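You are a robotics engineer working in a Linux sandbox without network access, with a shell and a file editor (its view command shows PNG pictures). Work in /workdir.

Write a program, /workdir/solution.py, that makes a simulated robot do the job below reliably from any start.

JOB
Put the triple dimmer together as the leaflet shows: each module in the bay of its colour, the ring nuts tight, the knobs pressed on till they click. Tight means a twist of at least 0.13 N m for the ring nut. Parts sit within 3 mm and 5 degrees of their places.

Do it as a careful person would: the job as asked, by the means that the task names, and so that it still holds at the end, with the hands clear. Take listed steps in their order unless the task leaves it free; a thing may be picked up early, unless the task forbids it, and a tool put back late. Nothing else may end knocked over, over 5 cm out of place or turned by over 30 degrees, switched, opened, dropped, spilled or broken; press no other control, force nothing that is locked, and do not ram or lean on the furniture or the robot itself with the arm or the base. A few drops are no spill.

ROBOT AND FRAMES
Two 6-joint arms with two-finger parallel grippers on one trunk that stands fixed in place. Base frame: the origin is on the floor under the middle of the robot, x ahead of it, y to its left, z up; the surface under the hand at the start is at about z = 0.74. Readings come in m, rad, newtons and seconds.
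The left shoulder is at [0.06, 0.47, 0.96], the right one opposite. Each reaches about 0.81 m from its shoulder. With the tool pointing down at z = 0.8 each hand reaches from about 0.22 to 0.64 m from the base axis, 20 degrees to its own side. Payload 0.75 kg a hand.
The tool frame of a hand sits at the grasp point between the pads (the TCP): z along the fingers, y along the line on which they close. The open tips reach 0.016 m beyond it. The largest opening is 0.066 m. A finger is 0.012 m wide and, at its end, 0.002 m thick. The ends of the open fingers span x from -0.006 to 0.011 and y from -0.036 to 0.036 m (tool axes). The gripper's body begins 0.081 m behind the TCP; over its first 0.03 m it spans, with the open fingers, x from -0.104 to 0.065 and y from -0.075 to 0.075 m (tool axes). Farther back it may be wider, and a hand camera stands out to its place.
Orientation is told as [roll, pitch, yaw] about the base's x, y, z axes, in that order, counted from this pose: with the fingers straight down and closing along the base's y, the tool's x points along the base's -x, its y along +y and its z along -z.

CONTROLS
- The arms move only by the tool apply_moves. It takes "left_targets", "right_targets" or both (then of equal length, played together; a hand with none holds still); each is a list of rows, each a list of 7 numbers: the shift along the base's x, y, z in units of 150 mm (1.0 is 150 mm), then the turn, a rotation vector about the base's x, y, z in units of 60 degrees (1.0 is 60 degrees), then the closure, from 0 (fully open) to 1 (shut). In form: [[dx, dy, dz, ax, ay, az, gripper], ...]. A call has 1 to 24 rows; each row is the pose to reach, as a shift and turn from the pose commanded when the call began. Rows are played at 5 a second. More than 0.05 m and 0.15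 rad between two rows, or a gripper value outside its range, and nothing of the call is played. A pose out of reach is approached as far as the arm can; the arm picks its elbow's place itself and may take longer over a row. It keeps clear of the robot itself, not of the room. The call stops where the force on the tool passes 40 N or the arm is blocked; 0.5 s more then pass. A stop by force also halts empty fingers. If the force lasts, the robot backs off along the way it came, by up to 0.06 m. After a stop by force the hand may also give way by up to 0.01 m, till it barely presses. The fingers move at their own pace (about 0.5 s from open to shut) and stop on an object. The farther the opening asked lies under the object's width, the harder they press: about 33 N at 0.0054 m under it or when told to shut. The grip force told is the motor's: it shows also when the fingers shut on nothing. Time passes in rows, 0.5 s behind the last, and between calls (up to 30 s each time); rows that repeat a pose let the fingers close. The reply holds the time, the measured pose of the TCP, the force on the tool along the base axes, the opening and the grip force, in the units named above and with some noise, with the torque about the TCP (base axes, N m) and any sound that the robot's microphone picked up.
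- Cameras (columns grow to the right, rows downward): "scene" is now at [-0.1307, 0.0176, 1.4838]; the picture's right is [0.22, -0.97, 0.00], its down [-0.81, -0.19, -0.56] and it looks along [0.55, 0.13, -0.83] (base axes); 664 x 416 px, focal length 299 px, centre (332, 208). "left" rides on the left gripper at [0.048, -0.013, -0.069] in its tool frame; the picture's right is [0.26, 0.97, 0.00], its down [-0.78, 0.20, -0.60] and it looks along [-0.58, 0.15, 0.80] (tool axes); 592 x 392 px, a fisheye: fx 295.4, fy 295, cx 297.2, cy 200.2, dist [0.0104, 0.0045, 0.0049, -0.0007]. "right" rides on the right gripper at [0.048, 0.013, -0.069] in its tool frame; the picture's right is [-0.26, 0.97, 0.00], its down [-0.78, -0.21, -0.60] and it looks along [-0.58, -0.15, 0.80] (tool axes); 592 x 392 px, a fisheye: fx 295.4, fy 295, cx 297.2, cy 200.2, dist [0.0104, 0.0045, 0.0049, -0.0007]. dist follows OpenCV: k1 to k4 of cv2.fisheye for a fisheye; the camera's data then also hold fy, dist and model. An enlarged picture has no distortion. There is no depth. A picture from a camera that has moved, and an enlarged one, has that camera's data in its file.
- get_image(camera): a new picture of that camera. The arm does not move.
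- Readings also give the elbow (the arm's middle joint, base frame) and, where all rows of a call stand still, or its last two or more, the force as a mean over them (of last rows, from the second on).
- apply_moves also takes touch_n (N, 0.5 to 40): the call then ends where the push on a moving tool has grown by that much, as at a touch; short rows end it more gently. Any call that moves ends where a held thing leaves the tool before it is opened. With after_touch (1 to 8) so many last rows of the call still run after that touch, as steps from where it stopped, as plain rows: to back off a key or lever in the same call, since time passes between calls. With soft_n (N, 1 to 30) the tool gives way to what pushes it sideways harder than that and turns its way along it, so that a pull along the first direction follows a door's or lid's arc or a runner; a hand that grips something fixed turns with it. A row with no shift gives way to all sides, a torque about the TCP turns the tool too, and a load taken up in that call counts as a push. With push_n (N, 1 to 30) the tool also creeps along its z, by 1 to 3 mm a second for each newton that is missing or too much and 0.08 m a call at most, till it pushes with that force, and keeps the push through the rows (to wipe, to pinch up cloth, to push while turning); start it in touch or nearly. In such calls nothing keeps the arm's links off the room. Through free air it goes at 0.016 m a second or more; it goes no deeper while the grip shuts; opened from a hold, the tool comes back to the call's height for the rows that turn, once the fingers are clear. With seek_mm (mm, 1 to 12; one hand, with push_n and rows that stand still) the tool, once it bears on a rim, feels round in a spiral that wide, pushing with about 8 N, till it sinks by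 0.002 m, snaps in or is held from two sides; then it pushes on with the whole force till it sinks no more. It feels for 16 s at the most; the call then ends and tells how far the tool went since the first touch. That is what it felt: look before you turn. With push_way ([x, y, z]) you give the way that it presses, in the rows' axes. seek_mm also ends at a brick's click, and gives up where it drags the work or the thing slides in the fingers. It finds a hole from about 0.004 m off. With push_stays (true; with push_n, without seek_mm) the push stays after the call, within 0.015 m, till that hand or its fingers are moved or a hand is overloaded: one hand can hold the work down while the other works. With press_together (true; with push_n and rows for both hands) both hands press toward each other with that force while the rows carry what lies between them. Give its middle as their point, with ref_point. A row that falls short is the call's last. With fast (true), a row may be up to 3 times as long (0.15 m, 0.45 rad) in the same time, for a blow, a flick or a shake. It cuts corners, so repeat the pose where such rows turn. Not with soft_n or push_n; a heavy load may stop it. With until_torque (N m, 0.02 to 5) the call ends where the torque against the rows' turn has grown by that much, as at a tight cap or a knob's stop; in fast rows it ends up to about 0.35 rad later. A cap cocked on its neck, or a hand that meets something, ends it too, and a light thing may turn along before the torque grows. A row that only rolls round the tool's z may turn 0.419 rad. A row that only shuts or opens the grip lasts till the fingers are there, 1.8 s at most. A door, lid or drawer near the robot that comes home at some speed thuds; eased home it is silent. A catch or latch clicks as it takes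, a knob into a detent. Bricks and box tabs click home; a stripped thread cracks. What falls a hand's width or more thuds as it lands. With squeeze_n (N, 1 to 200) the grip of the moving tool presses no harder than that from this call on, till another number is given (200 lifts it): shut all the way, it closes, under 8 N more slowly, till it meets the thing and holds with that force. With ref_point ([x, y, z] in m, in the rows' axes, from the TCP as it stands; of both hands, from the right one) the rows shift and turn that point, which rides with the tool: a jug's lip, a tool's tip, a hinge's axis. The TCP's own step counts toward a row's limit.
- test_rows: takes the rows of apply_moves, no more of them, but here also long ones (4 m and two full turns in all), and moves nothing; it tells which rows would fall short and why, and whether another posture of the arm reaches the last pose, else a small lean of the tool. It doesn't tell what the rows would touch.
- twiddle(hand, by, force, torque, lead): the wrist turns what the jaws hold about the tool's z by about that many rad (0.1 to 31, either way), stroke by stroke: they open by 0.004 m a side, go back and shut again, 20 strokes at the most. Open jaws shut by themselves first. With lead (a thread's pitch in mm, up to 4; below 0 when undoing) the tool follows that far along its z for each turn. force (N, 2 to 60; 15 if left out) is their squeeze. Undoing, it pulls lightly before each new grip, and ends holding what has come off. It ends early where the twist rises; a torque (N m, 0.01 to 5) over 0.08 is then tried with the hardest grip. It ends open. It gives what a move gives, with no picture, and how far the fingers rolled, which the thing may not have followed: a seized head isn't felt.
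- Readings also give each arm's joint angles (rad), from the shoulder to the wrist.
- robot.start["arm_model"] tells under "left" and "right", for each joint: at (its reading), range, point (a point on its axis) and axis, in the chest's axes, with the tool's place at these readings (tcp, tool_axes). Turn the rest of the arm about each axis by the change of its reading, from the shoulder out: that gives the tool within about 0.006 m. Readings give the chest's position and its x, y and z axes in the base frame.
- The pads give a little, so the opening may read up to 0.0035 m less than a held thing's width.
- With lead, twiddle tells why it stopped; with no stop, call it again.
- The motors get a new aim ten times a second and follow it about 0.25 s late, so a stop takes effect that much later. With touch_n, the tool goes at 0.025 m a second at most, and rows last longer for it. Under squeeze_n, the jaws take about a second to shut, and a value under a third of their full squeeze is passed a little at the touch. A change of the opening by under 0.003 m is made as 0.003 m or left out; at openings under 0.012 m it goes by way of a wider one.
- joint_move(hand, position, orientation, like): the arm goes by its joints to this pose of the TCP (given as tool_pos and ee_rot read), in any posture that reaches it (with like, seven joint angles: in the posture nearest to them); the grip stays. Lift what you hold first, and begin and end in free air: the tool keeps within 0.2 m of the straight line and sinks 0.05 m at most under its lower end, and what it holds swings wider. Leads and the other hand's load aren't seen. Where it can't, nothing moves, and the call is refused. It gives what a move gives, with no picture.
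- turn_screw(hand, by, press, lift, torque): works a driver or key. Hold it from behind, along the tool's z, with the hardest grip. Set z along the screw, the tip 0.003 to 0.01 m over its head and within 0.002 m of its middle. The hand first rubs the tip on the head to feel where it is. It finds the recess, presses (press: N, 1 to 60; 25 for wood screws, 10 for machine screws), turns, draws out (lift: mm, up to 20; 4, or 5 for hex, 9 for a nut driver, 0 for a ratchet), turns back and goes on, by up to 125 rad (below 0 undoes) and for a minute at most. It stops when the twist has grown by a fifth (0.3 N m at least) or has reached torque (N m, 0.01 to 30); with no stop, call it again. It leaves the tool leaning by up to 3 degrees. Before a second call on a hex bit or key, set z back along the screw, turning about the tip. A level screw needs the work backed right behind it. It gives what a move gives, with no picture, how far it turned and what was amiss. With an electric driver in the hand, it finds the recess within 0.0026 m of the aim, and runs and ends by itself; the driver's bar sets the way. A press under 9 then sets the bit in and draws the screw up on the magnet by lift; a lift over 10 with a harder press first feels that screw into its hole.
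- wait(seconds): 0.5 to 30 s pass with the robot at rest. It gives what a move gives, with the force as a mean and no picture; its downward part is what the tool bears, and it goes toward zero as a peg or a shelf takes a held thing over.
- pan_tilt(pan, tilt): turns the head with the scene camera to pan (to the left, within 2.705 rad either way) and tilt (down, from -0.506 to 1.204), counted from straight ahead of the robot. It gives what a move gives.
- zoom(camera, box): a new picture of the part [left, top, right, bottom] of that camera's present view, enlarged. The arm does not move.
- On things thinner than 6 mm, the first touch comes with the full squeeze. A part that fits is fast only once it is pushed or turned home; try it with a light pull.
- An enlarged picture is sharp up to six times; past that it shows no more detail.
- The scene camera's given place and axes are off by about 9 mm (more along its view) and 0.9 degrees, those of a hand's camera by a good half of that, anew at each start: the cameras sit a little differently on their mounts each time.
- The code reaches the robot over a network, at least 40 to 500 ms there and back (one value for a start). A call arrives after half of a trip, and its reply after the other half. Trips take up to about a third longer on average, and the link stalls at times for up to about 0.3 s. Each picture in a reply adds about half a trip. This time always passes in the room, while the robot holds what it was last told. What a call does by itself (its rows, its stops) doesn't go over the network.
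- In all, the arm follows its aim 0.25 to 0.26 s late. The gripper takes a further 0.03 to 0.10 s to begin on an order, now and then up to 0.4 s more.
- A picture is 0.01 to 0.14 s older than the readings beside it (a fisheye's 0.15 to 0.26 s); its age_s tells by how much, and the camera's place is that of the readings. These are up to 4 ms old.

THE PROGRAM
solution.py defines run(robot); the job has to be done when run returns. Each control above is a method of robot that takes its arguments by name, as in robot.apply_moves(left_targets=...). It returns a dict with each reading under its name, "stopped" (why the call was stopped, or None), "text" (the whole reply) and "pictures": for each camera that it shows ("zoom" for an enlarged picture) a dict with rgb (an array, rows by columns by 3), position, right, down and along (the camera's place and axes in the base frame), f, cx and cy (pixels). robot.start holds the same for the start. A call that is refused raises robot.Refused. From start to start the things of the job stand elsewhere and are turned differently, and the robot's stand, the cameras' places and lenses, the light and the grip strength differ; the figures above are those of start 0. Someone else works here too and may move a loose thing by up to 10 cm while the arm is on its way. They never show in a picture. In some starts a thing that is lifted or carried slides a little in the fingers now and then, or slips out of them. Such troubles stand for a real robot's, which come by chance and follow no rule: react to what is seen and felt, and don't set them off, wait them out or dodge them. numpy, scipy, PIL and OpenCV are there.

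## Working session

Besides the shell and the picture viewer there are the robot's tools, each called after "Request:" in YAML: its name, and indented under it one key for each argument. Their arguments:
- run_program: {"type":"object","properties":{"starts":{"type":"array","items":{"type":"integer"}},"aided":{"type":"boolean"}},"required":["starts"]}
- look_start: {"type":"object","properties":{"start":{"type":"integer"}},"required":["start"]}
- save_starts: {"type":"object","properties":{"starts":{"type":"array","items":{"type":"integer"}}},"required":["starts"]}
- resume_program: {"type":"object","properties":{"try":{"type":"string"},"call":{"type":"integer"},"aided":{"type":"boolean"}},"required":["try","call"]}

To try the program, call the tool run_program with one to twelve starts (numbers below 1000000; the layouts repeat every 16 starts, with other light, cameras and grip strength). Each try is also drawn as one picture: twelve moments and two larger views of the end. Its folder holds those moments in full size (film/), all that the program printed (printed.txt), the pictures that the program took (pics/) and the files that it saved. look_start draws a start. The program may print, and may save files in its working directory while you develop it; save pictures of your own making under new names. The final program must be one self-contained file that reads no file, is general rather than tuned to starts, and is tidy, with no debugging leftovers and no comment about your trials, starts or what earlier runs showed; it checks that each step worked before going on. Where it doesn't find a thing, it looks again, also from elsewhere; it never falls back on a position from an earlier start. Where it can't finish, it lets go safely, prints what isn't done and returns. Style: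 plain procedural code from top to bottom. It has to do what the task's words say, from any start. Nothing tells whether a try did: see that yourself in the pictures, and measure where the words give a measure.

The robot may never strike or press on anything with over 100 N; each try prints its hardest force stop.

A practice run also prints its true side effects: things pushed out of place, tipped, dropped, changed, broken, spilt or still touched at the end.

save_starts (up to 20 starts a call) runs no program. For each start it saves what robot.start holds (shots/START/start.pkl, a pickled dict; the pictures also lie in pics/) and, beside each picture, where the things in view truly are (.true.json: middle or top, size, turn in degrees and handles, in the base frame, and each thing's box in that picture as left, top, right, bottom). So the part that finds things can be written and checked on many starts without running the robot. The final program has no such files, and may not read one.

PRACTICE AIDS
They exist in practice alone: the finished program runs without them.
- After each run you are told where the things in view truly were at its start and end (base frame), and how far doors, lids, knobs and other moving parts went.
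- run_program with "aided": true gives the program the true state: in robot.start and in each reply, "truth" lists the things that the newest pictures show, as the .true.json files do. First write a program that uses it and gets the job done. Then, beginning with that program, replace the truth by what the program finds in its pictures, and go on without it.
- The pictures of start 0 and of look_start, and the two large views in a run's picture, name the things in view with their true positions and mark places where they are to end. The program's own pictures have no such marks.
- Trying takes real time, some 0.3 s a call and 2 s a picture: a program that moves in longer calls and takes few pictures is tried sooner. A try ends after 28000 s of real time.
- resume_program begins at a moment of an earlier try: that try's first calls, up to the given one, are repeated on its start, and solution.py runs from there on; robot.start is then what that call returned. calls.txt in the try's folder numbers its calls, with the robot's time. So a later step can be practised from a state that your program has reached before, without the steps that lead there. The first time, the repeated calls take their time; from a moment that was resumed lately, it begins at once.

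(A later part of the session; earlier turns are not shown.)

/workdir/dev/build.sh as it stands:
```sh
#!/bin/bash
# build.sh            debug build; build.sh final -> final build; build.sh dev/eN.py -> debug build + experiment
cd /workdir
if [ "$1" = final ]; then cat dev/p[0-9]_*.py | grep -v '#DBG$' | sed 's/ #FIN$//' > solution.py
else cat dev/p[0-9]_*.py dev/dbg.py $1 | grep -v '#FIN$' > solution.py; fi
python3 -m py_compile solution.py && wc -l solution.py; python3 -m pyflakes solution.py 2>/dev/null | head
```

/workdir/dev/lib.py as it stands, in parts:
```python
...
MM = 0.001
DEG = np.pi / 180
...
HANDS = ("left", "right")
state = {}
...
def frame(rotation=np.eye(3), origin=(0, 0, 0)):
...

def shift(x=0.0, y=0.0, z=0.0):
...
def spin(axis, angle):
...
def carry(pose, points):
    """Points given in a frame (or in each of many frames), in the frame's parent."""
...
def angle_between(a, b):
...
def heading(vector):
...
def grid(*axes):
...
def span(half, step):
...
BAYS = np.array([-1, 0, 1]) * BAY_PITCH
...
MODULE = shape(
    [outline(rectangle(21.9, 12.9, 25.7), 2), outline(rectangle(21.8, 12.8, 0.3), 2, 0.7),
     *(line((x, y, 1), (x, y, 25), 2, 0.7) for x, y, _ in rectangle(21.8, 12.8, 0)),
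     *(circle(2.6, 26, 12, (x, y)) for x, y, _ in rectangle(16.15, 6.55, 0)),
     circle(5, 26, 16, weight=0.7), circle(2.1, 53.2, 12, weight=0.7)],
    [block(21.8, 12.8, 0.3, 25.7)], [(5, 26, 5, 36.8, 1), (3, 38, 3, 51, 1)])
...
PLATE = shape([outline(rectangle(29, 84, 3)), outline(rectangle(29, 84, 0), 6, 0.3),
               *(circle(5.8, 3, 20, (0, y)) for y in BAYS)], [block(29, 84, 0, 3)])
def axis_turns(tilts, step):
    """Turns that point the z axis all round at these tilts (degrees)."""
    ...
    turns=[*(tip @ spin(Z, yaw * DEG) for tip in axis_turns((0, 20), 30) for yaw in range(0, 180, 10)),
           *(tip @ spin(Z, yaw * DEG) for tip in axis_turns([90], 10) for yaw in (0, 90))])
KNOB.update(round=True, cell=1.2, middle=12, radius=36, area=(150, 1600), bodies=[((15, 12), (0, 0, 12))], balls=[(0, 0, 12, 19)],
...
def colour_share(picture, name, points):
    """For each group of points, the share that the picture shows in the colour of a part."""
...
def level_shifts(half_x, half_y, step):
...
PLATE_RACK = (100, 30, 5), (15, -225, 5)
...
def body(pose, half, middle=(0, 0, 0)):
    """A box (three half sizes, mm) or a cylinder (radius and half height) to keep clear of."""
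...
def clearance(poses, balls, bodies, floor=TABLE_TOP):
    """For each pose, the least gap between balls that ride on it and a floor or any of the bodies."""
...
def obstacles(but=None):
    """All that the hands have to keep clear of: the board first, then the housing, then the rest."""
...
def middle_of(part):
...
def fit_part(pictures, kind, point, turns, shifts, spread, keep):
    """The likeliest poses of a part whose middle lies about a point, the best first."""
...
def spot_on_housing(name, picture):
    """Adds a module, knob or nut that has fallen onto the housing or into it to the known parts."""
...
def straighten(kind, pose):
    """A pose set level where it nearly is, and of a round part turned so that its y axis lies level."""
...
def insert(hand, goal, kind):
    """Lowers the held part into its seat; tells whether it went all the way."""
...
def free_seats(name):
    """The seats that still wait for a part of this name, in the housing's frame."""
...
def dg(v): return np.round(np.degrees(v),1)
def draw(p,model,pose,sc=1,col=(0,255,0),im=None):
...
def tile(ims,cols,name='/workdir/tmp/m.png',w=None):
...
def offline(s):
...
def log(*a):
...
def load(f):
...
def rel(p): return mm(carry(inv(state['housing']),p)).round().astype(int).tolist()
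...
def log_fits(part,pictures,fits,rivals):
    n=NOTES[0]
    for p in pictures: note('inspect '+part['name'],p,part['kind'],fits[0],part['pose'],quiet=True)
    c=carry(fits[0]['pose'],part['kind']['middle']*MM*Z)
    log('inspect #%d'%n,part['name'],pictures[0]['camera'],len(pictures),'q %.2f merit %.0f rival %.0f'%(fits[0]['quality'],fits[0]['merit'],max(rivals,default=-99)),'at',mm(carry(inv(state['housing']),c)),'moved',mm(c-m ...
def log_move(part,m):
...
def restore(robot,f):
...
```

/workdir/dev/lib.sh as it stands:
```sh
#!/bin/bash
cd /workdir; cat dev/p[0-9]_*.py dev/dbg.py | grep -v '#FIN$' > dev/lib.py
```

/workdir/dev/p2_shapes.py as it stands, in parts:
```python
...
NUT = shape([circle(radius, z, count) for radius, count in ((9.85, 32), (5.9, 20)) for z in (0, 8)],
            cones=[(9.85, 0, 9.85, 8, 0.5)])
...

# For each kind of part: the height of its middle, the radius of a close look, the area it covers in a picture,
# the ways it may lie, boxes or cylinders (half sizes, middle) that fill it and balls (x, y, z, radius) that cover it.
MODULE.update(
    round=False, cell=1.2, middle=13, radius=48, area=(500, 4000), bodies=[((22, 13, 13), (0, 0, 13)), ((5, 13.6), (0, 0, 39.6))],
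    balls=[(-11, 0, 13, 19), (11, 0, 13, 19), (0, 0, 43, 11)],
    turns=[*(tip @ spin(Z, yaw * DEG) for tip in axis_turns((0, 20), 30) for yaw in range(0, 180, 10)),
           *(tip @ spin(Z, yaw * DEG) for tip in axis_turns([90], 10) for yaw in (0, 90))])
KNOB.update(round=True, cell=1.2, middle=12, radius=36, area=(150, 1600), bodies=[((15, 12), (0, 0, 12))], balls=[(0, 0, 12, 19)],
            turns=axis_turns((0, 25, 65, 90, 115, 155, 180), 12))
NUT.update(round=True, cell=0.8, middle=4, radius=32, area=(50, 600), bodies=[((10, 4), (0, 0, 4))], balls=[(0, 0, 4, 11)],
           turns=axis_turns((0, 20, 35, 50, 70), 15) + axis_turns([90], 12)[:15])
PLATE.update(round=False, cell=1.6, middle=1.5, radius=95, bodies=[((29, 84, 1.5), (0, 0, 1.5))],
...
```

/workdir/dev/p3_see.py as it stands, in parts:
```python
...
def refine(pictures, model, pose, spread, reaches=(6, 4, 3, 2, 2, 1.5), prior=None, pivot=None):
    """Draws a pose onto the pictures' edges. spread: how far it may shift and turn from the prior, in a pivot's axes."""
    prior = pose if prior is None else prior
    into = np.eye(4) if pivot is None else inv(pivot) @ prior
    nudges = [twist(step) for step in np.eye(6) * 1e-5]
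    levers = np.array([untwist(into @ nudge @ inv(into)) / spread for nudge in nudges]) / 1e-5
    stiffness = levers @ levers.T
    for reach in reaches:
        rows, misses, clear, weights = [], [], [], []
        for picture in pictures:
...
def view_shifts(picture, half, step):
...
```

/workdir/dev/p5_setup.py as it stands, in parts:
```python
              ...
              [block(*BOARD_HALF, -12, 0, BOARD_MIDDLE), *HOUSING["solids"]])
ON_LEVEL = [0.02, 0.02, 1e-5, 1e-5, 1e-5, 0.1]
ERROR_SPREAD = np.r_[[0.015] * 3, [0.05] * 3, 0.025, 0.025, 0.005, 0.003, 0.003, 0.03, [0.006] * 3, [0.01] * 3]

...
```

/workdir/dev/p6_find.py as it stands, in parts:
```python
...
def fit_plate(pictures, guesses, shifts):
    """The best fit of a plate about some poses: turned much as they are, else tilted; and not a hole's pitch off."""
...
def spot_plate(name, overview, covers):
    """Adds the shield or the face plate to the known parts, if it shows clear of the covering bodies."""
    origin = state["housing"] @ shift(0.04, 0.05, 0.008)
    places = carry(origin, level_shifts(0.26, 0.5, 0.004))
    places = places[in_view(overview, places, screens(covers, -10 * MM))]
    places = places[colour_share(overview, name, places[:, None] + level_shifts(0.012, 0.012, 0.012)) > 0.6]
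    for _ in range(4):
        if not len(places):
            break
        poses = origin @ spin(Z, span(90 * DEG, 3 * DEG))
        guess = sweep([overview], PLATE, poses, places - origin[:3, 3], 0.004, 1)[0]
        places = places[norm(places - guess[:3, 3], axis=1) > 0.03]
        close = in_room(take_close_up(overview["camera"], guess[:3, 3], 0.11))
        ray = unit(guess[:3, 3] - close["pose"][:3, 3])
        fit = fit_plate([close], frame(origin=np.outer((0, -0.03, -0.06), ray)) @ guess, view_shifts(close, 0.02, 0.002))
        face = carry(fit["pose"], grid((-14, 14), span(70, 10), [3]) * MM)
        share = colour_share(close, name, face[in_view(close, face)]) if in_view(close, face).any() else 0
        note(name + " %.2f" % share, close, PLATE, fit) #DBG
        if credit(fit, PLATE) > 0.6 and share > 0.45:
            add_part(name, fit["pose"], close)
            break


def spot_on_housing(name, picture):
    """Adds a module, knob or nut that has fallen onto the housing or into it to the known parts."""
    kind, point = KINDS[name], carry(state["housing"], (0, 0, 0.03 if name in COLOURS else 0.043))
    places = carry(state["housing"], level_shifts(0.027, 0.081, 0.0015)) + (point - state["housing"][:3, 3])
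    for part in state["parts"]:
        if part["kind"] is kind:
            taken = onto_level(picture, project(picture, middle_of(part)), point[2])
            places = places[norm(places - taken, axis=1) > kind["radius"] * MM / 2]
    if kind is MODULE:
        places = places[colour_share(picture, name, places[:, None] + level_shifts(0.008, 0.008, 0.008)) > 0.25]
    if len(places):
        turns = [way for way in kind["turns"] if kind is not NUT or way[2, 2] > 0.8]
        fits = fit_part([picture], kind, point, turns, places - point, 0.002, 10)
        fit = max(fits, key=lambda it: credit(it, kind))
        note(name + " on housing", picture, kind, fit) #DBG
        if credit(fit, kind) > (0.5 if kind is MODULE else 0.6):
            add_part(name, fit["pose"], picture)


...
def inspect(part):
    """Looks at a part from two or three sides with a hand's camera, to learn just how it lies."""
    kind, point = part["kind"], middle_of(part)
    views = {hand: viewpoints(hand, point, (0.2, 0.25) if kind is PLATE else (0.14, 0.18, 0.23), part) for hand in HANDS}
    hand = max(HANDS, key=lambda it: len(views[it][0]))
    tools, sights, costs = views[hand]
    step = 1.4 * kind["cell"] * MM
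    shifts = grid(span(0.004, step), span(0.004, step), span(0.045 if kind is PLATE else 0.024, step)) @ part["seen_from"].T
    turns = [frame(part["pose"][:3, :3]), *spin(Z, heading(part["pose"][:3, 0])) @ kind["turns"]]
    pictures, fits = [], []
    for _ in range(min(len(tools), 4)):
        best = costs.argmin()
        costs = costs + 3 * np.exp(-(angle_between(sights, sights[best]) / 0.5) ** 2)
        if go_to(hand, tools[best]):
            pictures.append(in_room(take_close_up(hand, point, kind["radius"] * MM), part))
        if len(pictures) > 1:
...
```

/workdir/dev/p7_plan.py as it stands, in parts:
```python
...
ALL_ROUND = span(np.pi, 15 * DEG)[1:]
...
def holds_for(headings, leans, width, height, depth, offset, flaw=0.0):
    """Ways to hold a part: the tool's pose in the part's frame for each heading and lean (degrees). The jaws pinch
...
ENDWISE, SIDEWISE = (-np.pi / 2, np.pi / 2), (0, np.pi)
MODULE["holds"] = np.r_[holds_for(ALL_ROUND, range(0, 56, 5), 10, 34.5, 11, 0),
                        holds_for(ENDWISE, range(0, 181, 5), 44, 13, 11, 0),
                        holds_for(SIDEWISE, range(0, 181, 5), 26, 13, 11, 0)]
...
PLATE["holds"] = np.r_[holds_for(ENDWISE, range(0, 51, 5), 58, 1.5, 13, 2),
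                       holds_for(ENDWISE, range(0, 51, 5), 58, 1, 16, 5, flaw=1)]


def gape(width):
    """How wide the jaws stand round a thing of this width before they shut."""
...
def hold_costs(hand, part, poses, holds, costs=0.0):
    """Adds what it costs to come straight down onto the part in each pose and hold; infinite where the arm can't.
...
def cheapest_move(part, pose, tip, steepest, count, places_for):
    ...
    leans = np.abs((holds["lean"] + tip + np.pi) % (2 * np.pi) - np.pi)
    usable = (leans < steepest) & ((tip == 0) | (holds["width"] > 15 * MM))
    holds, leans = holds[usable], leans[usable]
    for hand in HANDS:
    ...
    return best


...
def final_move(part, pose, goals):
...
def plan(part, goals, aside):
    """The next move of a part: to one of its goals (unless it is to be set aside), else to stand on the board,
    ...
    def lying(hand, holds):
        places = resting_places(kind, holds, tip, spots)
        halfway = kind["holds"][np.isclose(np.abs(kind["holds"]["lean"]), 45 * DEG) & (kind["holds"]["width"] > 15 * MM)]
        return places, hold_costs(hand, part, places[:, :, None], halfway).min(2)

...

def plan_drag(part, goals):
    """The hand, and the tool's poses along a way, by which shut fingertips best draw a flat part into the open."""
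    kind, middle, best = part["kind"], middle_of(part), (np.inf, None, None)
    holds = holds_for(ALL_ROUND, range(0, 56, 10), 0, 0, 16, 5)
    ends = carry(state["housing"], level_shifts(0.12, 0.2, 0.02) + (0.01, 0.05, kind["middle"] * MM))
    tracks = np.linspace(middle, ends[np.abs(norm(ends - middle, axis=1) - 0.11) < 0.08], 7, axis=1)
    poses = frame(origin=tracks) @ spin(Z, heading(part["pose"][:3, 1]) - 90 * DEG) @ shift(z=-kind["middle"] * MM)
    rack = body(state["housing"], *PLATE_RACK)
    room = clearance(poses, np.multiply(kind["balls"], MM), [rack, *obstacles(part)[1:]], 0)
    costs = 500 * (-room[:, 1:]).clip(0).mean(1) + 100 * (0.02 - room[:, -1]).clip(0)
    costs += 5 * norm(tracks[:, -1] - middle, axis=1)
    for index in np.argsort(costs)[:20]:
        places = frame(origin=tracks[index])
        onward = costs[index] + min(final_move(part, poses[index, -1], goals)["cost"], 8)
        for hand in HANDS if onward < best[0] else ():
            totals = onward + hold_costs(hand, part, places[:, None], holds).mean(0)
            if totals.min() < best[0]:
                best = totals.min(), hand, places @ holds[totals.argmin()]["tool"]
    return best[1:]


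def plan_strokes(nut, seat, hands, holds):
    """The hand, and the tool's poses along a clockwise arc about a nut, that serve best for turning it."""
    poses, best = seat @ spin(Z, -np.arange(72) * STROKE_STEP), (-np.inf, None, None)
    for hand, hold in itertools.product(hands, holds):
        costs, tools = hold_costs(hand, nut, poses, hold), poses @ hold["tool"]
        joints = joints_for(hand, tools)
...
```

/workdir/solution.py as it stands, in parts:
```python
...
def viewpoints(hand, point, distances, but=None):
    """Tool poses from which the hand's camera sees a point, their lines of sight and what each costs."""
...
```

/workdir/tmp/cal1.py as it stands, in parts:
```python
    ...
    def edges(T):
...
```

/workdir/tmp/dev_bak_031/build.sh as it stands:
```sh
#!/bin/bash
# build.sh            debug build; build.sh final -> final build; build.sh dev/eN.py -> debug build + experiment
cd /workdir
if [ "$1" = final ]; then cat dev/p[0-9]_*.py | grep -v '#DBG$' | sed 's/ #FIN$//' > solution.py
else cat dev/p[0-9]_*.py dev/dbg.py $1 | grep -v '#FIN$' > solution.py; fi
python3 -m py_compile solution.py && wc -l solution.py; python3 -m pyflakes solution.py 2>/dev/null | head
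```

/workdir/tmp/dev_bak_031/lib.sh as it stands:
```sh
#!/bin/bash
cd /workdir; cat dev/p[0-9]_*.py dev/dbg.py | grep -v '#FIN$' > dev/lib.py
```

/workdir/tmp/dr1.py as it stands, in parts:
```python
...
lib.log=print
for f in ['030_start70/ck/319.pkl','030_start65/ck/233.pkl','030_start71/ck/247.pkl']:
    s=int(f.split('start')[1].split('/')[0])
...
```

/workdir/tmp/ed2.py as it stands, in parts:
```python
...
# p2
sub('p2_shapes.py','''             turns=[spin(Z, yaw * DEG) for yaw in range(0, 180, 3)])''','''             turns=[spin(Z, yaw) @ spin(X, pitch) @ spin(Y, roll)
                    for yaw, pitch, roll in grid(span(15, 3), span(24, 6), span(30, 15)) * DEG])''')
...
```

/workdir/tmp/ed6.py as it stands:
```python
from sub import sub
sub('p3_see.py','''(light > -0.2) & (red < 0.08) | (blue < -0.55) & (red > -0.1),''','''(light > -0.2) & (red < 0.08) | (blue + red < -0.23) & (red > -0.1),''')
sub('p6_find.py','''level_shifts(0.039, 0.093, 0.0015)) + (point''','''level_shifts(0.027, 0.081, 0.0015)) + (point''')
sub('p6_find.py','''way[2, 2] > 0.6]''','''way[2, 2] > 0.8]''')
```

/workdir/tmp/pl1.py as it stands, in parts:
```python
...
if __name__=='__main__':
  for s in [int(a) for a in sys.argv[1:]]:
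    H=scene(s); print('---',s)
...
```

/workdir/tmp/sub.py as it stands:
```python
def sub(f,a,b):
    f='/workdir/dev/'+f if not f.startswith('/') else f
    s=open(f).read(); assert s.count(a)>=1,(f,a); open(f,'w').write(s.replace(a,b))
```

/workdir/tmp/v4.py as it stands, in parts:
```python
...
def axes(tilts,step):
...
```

```bash
cd /workdir && python3 - <<'EOF'
import sys; sys.path.insert(0,'tmp')
from sub import sub
s=open('dev/p7_plan.py').read()
a=s.index('def plan_drag'); b=s.index('def plan_strokes')
s=s[:a]+'''def plan_drag(part, goals):
    """The hand, and the tool's poses along a way, by which shut fingertips best draw a flat part into the open."""
    kind, middle, best = part["kind"], middle_of(part), (np.inf, None, None)
    ends = carry(state["housing"], level_shifts(0.12, 0.2, 0.02) + (0.01, 0.05, kind["middle"] * MM))
    tracks = np.linspace(middle, ends[np.abs(norm(ends - middle, axis=1) - 0.11) < 0.08], 7, axis=1)
    poses = frame(origin=tracks) @ spin(Z, heading(part["pose"][:3, 1]) - 90 * DEG) @ shift(z=-kind["middle"] * MM)
    bodies = [body(state["housing"], *PLATE_RACK), *obstacles(part)[1:]]
    room = clearance(poses, np.multiply(kind["balls"], MM), bodies, 0)
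    costs = 500 * (-room[:, 1:]).clip(0).mean(1) + 100 * (0.02 - room[:, -1]).clip(0)
    costs += 5 * norm(tracks[:, -1] - middle, axis=1)
    onward = {index: costs[index] + min(final_move(part, poses[index, -1], goals)["cost"], 8)
              for index in np.argsort(costs)[:60]}
    for hole, hand in itertools.product(sorted(BAYS, key=abs) if kind is PLATE else [0], HANDS):
        holes = tracks + hole * MM * np.linspace(part["pose"][:3, 1], poses[0, 0, :3, 1], 7)
        starts = hold_costs(hand, part, shift(*holes[0, 0]), POKES)
        holds = POKES[np.argsort(starts)[:min(20, np.isfinite(starts).sum())]]
        for index in sorted(onward, key=onward.get):
            if onward[index] + starts.min() + 0.02 * abs(hole) < best[0]:
                places = frame(origin=holes[index])
                totals = onward[index] + hold_costs(hand, part, places[:, None], holds).mean(0) + 0.02 * abs(hole)
                if totals.min() < best[0]:
                    best = totals.min(), hand, places @ holds[totals.argmin()]["tool"]
    return best[1:]


'''+s[b:]
s=s.replace('''flaw=1)]

''','''flaw=1)]
POKES = holds_for(ALL_ROUND, range(0, 56, 5), 0, 0, 16, 5)

''',1)
open('dev/p7_plan.py','w').write(s)
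EOF
dev/lib.sh; ls runs/031_start71/ck runs/031_start88/ck | tr '\n' ' '; python3 - <<'EOF'
import re
s=open('/workdir/tmp/dr1.py').read()
s=s.replace("['030_start70/ck/319.pkl','030_start65/ck/233.pkl','030_start71/ck/247.pkl']","sys.argv[1:]")
open('/workdir/tmp/dr1.py','w').write(s)
EOF
grep -h "CK" runs/031_start71/log.txt | sed -n 8,10p;  grep -h "CK" runs/031_start88/log.txt | sed -n 8,10p
```

```text
runs/031_start71/ck: 122.pkl 152.pkl 157.pkl 188.pkl 216.pkl 247.pkl 253.pkl 258.pkl 263.pkl 268.pkl 273.pkl 278.pkl 283.pkl 288.pkl 293.pkl 298.pkl 303.pkl 308.pkl 313.pkl 318.pkl 323.pkl 328.pkl 333.pkl 338.pkl 343.pkl 348.pkl 353.pkl 358.pkl 363.pkl 61.pkl 94.pkl  runs/031_start88/ck: 122.pkl 154.pkl 182.pkl 216.pkl 244.pkl 273.pkl 280.pkl 287.pkl 294.pkl 301.pkl 308.pkl 315.pkl 322.pkl 329.pkl 336.pkl 343.pkl 350.pkl 357.pkl 364.pkl 371.pkl 378.pkl 385.pkl 392.pkl 399.pkl 406.pkl 413.pkl 420.pkl 427.pkl 434.pkl 62.pkl 90.pkl   435 CK calls 216 cpu 63
  478 SETBACK
  484 CK calls 247 cpu 70
  521 CK calls 244 cpu 63
  562 SETBACK
  567 CK calls 273 cpu 70
```

```bash
cd /workdir && python3 tmp/dr1.py 031_start71/ck/253.pkl 031_start88/ck/280.pkl 030_start70/ck/319.pkl 030_start65/ck/233.pkl | grep -v "^03"; python3 tmp/mont.py tmp/m.png 3 0.8 runs/031_start67/n/042.jpg runs/031_start67/n/047.jpg runs/031_start67/n/048.jpg runs/031_start67/n/062.jpg runs/031_start67/n/064.jpg runs/031_start70/n/052.jpg
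```

```text
face plate plan None 0.011441707611083984
  drag right ([60, -41, 20], [72, -129, 18], np.float64(5.0)) 3.7857277393341064
face plate plan None 0.0034050941467285156
  drag right ([57, -97, 22], [-111, -140, 18], np.float64(20.0)) 1.1927685737609863
shield plan None 0.029447078704833984
  drag left ([-68, -1, 20], [-109, 9, 18], np.float64(15.0)) 1.444514513015747
face plate plan 3.1414976431048274 0.014648199081420898
  drag right ([68, -226, 24], [11, -150, 18], np.float64(15.0)) 1.1571388244628906
shield plan None 0.01710033416748047
  drag right ([-9, -114, 20], [-8, -148, 18], np.float64(5.0)) 1.6340389251708984
face plate plan 1.3228290662750712 0.02893519401550293
  drag right ([68, -275, 25], [132, -159, 18], np.float64(5.0)) 1.6116437911987305
```

View /workdir/tmp/m.png

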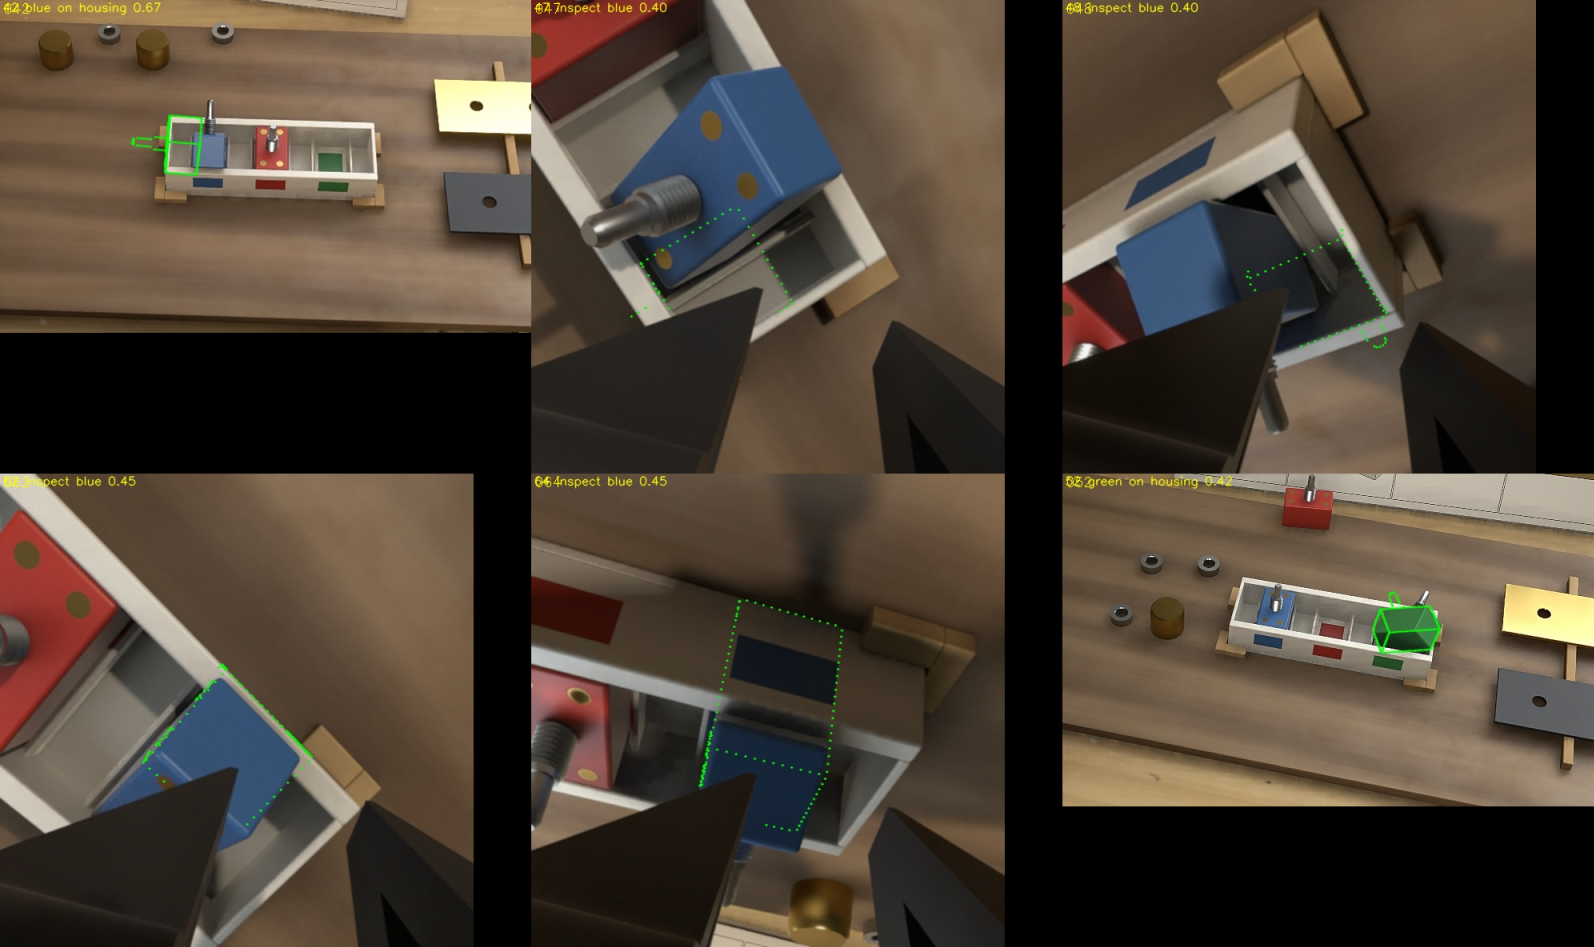

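```bash
cd /workdir && cat > tmp/rp4.py <<'EOF'
import sys; sys.path.insert(0,'/workdir/dev')
from lib import *
import lib, glob
ims=[]
def ck_before(run,t):
    best=None
    for l in open(f'/workdir/runs/{run}/log.txt'):
        if ' CK calls' in l and float(l.split()[0])<t: best=l.split()[3]
    return f'{run}/ck/{best}.pkl'
for run,n,t,name,ins in [('031_start67',42,300,'blue',(47,48)),('031_start67',55,345,'blue',(60,61)),('031_start70',52,425,'green',()),('031_start70',94,790,'green',())]:
    s=int(run.split('start')[1]); offline(s%16); restore(None,ck_before(run,t))
    state['parts']=[p for p in state['parts'] if 'seat' in p]
    r=load(f'/workdir/runs/{run}/n/%03d.pkl'%n); pic=r['pic']
    got=[]
    lib.note=lambda tag,p,model,fit,*a,**k: got.append(fit)
    t0=time.time(); spot_on_housing(name,pic); fit=got[-1]
    print(run,n,'q %.2f merit %.0f'%(fit['quality'],fit['merit']),rel(carry(fit['pose'],13*MM*Z)),dg(angle_between(fit['pose'][:3,2],Z)),'%.1fs'%(time.time()-t0))
    ims.append(draw(pic,MODULE,fit['pose'])[100:330,150:520])
    if ins:
        pics=[load(f'/workdir/runs/{run}/n/%03d.pkl'%k)['pic'] for k in ins]
        kind=MODULE; step=1.4*kind['cell']*MM; point=carry(fit['pose'],13*MM*Z)
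        shifts = grid(span(0.004, step), span(0.004, step), span(0.024, step)) @ pic['pose'][:3,:3].T
        turns = [frame(fit["pose"][:3, :3]), *spin(Z, heading(fit["pose"][:3, 0])) @ kind["turns"]]
        f=fit_part(pics,kind,point,turns,shifts,0.004,10)[0]
        print('   inspect q %.2f merit %.0f'%(f['quality'],f['merit']),rel(carry(f['pose'],13*MM*Z)),dg(angle_between(f['pose'][:3,2],Z)))
        ims.append(cv2.resize(draw(pics[0],MODULE,f['pose']),(370,370)))
tile(ims,3)
EOF
python3 - <<'EOF'
import sys; sys.path.insert(0,'/workdir/tmp')
from sub import sub
sub('p2_shapes.py','for tip in axis_turns([90], 10) for yaw in (0, 90))])','for tip in axis_turns((40, 55, 72), 15) + axis_turns([90], 10)\n             for yaw in (0, 90))])')
EOF
dev/lib.sh; python3 tmp/rp4.py
```

```text
031_start67 42 q 0.75 merit 58 [-8, 50, 29] 54.2 1.7s
   inspect q 0.72 merit 58 [-4, 50, 27] 48.3
031_start67 55 q 0.76 merit 59 [-7, 50, 29] 54.3 2.2s
   inspect q 0.68 merit 49 [-4, 50, 28] 48.3
031_start70 52 q 0.40 merit 1 [0, -63, 31] 88.6 2.2s
031_start70 94 q 0.43 merit 5 [-1, -64, 29] 90.1 2.1s
```

View /workdir/tmp/m.png

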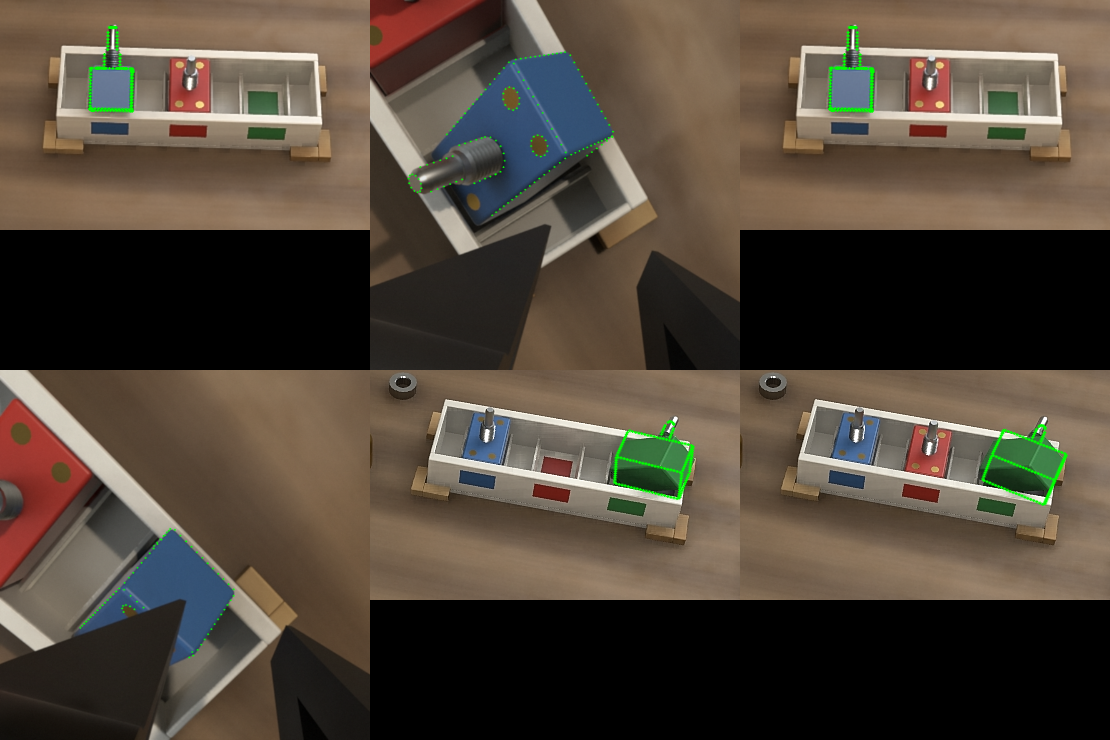

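```bash
cd /workdir && python3 - <<'EOF'
import sys; sys.path.insert(0,'/workdir/tmp')
from sub import sub
sub('p2_shapes.py','for tip in axis_turns((40, 55, 72), 15) + axis_turns([90], 10)\n             for yaw in (0, 90))])','for tip in axis_turns([90], 10) for yaw in (0, 90))])')
sub('p6_find.py','''    if kind is MODULE:
        places = places[colour_share(picture, name, places[:, None] + level_shifts(0.008, 0.008, 0.008)) > 0.25]
    if len(places):
        turns = [way for way in kind["turns"] if kind is not NUT or way[2, 2] > 0.8]
''','''    turns = [way for way in kind["turns"] if kind is not NUT or way[2, 2] > 0.8]
    if kind is MODULE:
        places = places[colour_share(picture, name, places[:, None] + level_shifts(0.008, 0.008, 0.008)) > 0.25]
        turns = [tip @ spin(Z, yaw * DEG) for tip in axis_turns(range(0, 106, 15), 15) for yaw in range(0, 180, 15)]
    if len(places):
''')
EOF
dev/lib.sh; python3 tmp/rp4.py
```

```text
031_start67 42 q 0.67 merit 39 [-10, 50, 29] 59.4 6.2s
   inspect q 0.72 merit 58 [-4, 50, 27] 48.3
031_start67 55 q 0.69 merit 58 [-5, 50, 29] 48.1 6.0s
   inspect q 0.67 merit 47 [-4, 50, 28] 47.9
031_start70 52 q 0.76 merit 48 [5, -62, 25] 76.4 10.5s
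031_start70 94 q 0.72 merit 42 [1, -61, 29] 76.6 12.9s
```

View /workdir/tmp/m.png

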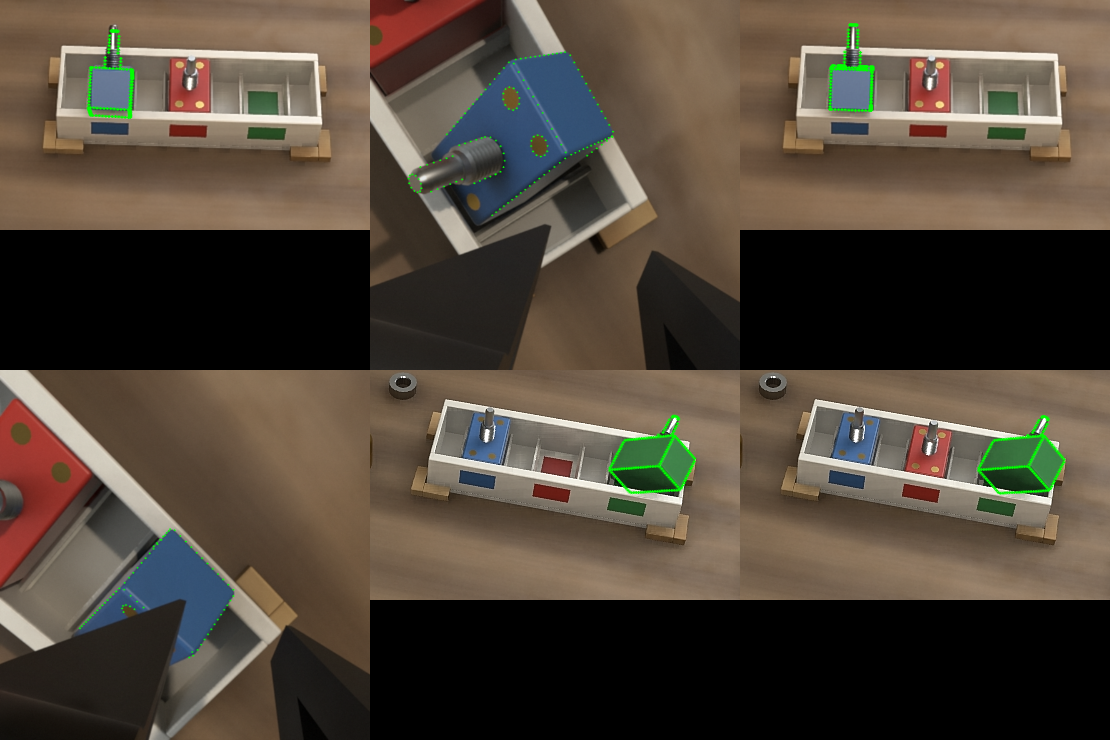

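```bash
cd /workdir && python3 - <<'EOF'
s=open('tmp/rp4.py').read()
s=s.replace("tile(ims,3)","""    part=state['parts'][-1]
    if ins: part['pose']=f['pose']
    part['pose']=straighten(MODULE,part['pose'])
    goals=np.concatenate([state['housing']@seat@spin(Z,np.array([0,np.pi])) for seat in free_seats(name)])
    lib.log=print
    for w in range(4):
        part['waits']=w; m=plan(part,goals,False); log_move(part,m)
        if m: break
""")
open('tmp/rp5.py','w').write(s)
EOF
python3 tmp/rp5.py
```

```text
031_start67 42 q 0.67 merit 39 [-10, 50, 29] 59.4 6.2s
   inspect q 0.72 merit 58 [-4, 50, 27] 48.3
PLAN blue left STAGED w10 lean 11>45 cost 3.0 to [-50, 160, 0] tilt 0
031_start67 55 q 0.69 merit 58 [-5, 50, 29] 48.1 6.3s
   inspect q 0.67 merit 47 [-4, 50, 28] 47.9
PLAN blue left STAGED w10 lean 11>45 cost 3.0 to [-50, 160, 0] tilt 0
031_start70 52 q 0.76 merit 48 [5, -62, 25] 76.4 13.2s
PLAN green NONE
PLAN green NONE
PLAN green NONE
PLAN green NONE
031_start70 94 q 0.72 merit 42 [1, -61, 29] 76.6 15.0s
PLAN green NONE
PLAN green NONE
PLAN green NONE
PLAN green NONE
```

```bash
cd /workdir && python3 - <<'EOF'
s=open('tmp/rp5.py').read()
s=s.replace("[('031_start67',42,300,'blue',(47,48)),('031_start67',55,345,'blue',(60,61)),","[")
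s=s.replace("    lib.log=print\n","""    lib.log=print
    print(np.round(part['pose'][:3,:3],2), rel(carry(part['pose'],(0,0,.0345))),rel(carry(part['pose'],(0,0,.046))))
    H0=MODULE['holds']
    for nm,H in [('bush',holds_for(ALL_ROUND, range(0, 91, 5), 10, 34.5, 11, 0)),('bush tip',holds_for(ALL_ROUND, range(0, 91, 5), 10, 34.5, 14, 0)),('shaft',holds_for(ALL_ROUND, range(0, 91, 5), 6, 46, 13, 0)),('end',holds_for(ENDWISE, range(0, 181, 5), 44, 13, 14, 0)),('side',holds_for(SIDEWISE, range(0, 181, 5), 26, 13, 14, 0))]:
        for w in (0,3):
            part['waits']=w
            for h in HANDS:
                c=hold_costs(h,part,part['pose'],H); print(nm,w,h,np.isfinite(c).sum(),sorted(set(dg(H['lean'][np.isfinite(c)]).tolist())))
""")
open('tmp/rp6.py','w').write(s)
EOF
python3 tmp/rp6.py | grep -v " 0 \[\]"
```

```text
031_start70 52 q 0.76 merit 48 [5, -62, 25] 76.4 16.7s
[[ 0.35  0.    0.94]
 [ 0.68  0.68 -0.26]
 [-0.64  0.73  0.23]] [25, -68, 30] [36, -71, 33]
bush tip 3 right 4 [-90.0, -85.0, 85.0, 90.0]
shaft 0 right 3 [-90.0, 85.0, 90.0]
shaft 3 right 3 [-90.0, 85.0, 90.0]
PLAN green NONE
PLAN green NONE
PLAN green NONE
PLAN green NONE
031_start70 94 q 0.72 merit 42 [1, -61, 29] 76.6 13.6s
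[[ 0.35  0.01  0.94]
 [ 0.69  0.68 -0.26]
 [-0.64  0.74  0.23]] [22, -67, 34] [32, -70, 36]
bush 3 right 5 [-90.0, -85.0, 80.0, 85.0, 90.0]
bush tip 3 right 5 [-90.0, -85.0, 80.0, 85.0, 90.0]
shaft 0 right 2 [-85.0, 85.0]
shaft 3 right 4 [-90.0, -85.0, 85.0, 90.0]
PLAN green NONE
PLAN green NONE
PLAN green NONE
PLAN green NONE
```

```bash
cd /workdir && python3 - <<'EOF'
import sys; sys.path.insert(0,'/workdir/tmp')
from sub import sub
sub('p7_plan.py','''                        holds_for(ENDWISE, range(0, 181, 5), 44, 13, 11, 0),''','''                        holds_for(ALL_ROUND, range(70, 91, 5), 6, 46, 13, 0),
                        holds_for(ENDWISE, range(0, 181, 5), 44, 13, 11, 0),''')
sub('p7_plan.py','''((tip == 0) | (holds["width"] > 15 * MM))''','''((tip == 0) | (holds["width"] > 15 * MM) | (part["waits"] > 0))''')
EOF
dev/lib.sh; python3 tmp/rp5.py; dev/build.sh final; awk 'length > 120 {print FILENAME": "FNR": "length}' solution.py; grep -n "log\b\|log(\|note(\|DBG\|FIN\b" solution.py | head; python3 -m pyflakes solution.py; python3 - <<'EOF'
import ast,re
s=open('/workdir/solution.py').read(); t=ast.parse(s)
for n in t.body:
    names=[n.name] if isinstance(n,ast.FunctionDef) else [x.id for tg in getattr(n,'targets',[]) for x in ast.walk(tg) if isinstance(x,ast.Name)]
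    for k in names:
        if len(re.findall(r'\b'+k+r'\b',s))<2: print('unused',k)
for n in ast.walk(t):
    if isinstance(n,ast.FunctionDef):
        used={x.id for x in ast.walk(n) if isinstance(x,ast.Name) and isinstance(x.ctx,ast.Load)}
        for a in n.args.args:
            if a.arg not in used: print('arg',n.name,a.arg)
        for x in ast.walk(n):
            if isinstance(x,ast.Name) and isinstance(x.ctx,ast.Store) and x.id not in used and x.id!='_': print('var',n.name,x.id)
EOF
```

```text
031_start67 42 q 0.67 merit 39 [-10, 50, 29] 59.4 6.3s
   inspect q 0.72 merit 58 [-4, 50, 27] 48.3
PLAN blue left STAGED w10 lean 11>45 cost 3.0 to [-50, 160, 0] tilt 0
031_start67 55 q 0.69 merit 58 [-5, 50, 29] 48.1 6.4s
   inspect q 0.67 merit 47 [-4, 50, 28] 47.9
PLAN blue left STAGED w10 lean 11>45 cost 3.0 to [-50, 160, 0] tilt 0
031_start70 52 q 0.76 merit 48 [5, -62, 25] 76.4 11.7s
PLAN green NONE
PLAN green right STAGED w6 lean 23>0 cost 7.6 to [-89, -74, 22] tilt 90
031_start70 94 q 0.72 merit 42 [1, -61, 29] 76.6 11.6s
PLAN green NONE
PLAN green right STAGED w6 lean 23>0 cost 7.6 to [-89, -74, 22] tilt 90
1757 solution.py
solution.py: 403: 130
solution.py: 407: 130
solution.py: 409: 123
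solution.py: 633: 121
solution.py: 1028: 121
solution.py: 1145: 121
solution.py: 1149: 124
solution.py: 1314: 121
506:        logs = np.log(cv2.GaussianBlur(picture["rgb"].astype(np.float32), (0, 0), 1.2) + 4)
590:        tones = np.log(small) @ TONES
1365:            worth = np.log(len(arc)) - costs[arc].mean() - abs(hold["lean"])
unused ON_LEVEL
unused run
arg standing _
python3.13: No module named pyflakes
```

```bash
cd /workdir && awk 'length > 120 {print FNR": "$0}' solution.py; python3 - <<'EOF'
import sys; sys.path.insert(0,'/workdir/tmp')
from sub import sub
sub('p5_setup.py','ON_LEVEL = [0.02, 0.02, 1e-5, 1e-5, 1e-5, 0.1]\n','')
sub('p2_shapes.py','''    round=False, cell=1.2, middle=13, radius=48, area=(500, 4000), bodies=[((22, 13, 13), (0, 0, 13)), ((5, 13.6), (0, 0, 39.6))],
''','''    round=False, cell=1.2, middle=13, radius=48, area=(500, 4000),
    bodies=[((22, 13, 13), (0, 0, 13)), ((5, 13.6), (0, 0, 39.6))],
''')
sub('p2_shapes.py','''KNOB.update(round=True, cell=1.2, middle=12, radius=36, area=(150, 1600), bodies=[((15, 12), (0, 0, 12))], balls=[(0, 0, 12, 19)],
            turns=''','''KNOB.update(round=True, cell=1.2, middle=12, radius=36, area=(150, 1600),
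            bodies=[((15, 12), (0, 0, 12))], balls=[(0, 0, 12, 19)],
            turns=''')
sub('p2_shapes.py','''area=(50, 600), bodies=[((10, 4), (0, 0, 4))], balls''','''area=(50, 600),
           bodies=[((10, 4), (0, 0, 4))], balls''')
sub('p2_shapes.py','''# For each kind of part: the height of its middle, the radius of a close look, the area it covers in a picture,
# the ways it may lie, boxes or cylinders (half sizes, middle) that fill it and balls (x, y, z, radius) that cover it.''',
'''# For each kind of part: the step by which it is sought, the height of its middle, the radius of a close look, the
# area it covers in a picture, boxes or cylinders (half sizes, middle) that fill it, balls (x, y, z, radius) that
# cover it, and the ways it may lie.''')
sub('p3_see.py','''"""Draws a pose onto the pictures' edges. spread: how far it may shift and turn from the prior, in a pivot's axes."""''',
 '''"""Draws a pose onto the pictures' edges; spread is how far it may go from the prior, in a pivot's axes."""''')
sub('p6_find.py','''        fit = fit_plate([close], frame(origin=np.outer((0, -0.03, -0.06), ray)) @ guess, view_shifts(close, 0.02, 0.002))
''','''        nearer = frame(origin=np.outer((0, -0.03, -0.06), ray)) @ guess
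        fit = fit_plate([close], nearer, view_shifts(close, 0.02, 0.002))
''')
sub('p6_find.py','''    views = {hand: viewpoints(hand, point, (0.2, 0.25) if kind is PLATE else (0.14, 0.18, 0.23), part) for hand in HANDS}
''','''    distances, depth = ((0.2, 0.25), 0.045) if kind is PLATE else ((0.14, 0.18, 0.23), 0.024)
    views = {hand: viewpoints(hand, point, distances, part) for hand in HANDS}
''')
sub('p6_find.py','span(0.045 if kind is PLATE else 0.024, step)','span(depth, step)')
sub('p7_plan.py','''        halfway = kind["holds"][np.isclose(np.abs(kind["holds"]["lean"]), 45 * DEG) & (kind["holds"]["width"] > 15 * MM)]
        return places, hold_costs(hand, part, places[:, :, None], halfway).min(2)''','''        halfway = np.isclose(np.abs(kind["holds"]["lean"]), 45 * DEG) & (kind["holds"]["width"] > 15 * MM)
        return places, hold_costs(hand, part, places[:, :, None], kind["holds"][halfway]).min(2)''')
EOF
dev/build.sh final 2>/dev/null; awk 'length > 120 {print FNR": "$0}' solution.py; grep -n "^$" -c solution.py; tail -5 solution.py; rm -rf tmp/dev_bak_032; cp -r dev tmp/dev_bak_032; cp solution.py tmp/solution_032.py
```

```text
403:     round=False, cell=1.2, middle=13, radius=48, area=(500, 4000), bodies=[((22, 13, 13), (0, 0, 13)), ((5, 13.6), (0, 0, 39.6))],
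407: KNOB.update(round=True, cell=1.2, middle=12, radius=36, area=(150, 1600), bodies=[((15, 12), (0, 0, 12))], balls=[(0, 0, 12, 19)],
409: NUT.update(round=True, cell=0.8, middle=4, radius=32, area=(50, 600), bodies=[((10, 4), (0, 0, 4))], balls=[(0, 0, 4, 11)],
633:     """Draws a pose onto the pictures' edges. spread: how far it may shift and turn from the prior, in a pivot's axes."""
1028:         fit = fit_plate([close], frame(origin=np.outer((0, -0.03, -0.06), ray)) @ guess, view_shifts(close, 0.02, 0.002))
1145:     views = {hand: viewpoints(hand, point, (0.2, 0.25) if kind is PLATE else (0.14, 0.18, 0.23), part) for hand in HANDS}
1149:     shifts = grid(span(0.004, step), span(0.004, step), span(0.045 if kind is PLATE else 0.024, step)) @ part["seen_from"].T
1314:         halfway = kind["holds"][np.isclose(np.abs(kind["holds"]["lean"]), 45 * DEG) & (kind["holds"]["width"] > 15 * MM)]
1762 solution.py
348
        print("A move was refused:", refusal)
        give_up()
    for hand in HANDS:
        park(hand)
    print("Not done: " + ", ".join(step[0] for step in steps) if steps else "The dimmer is put together.")
```

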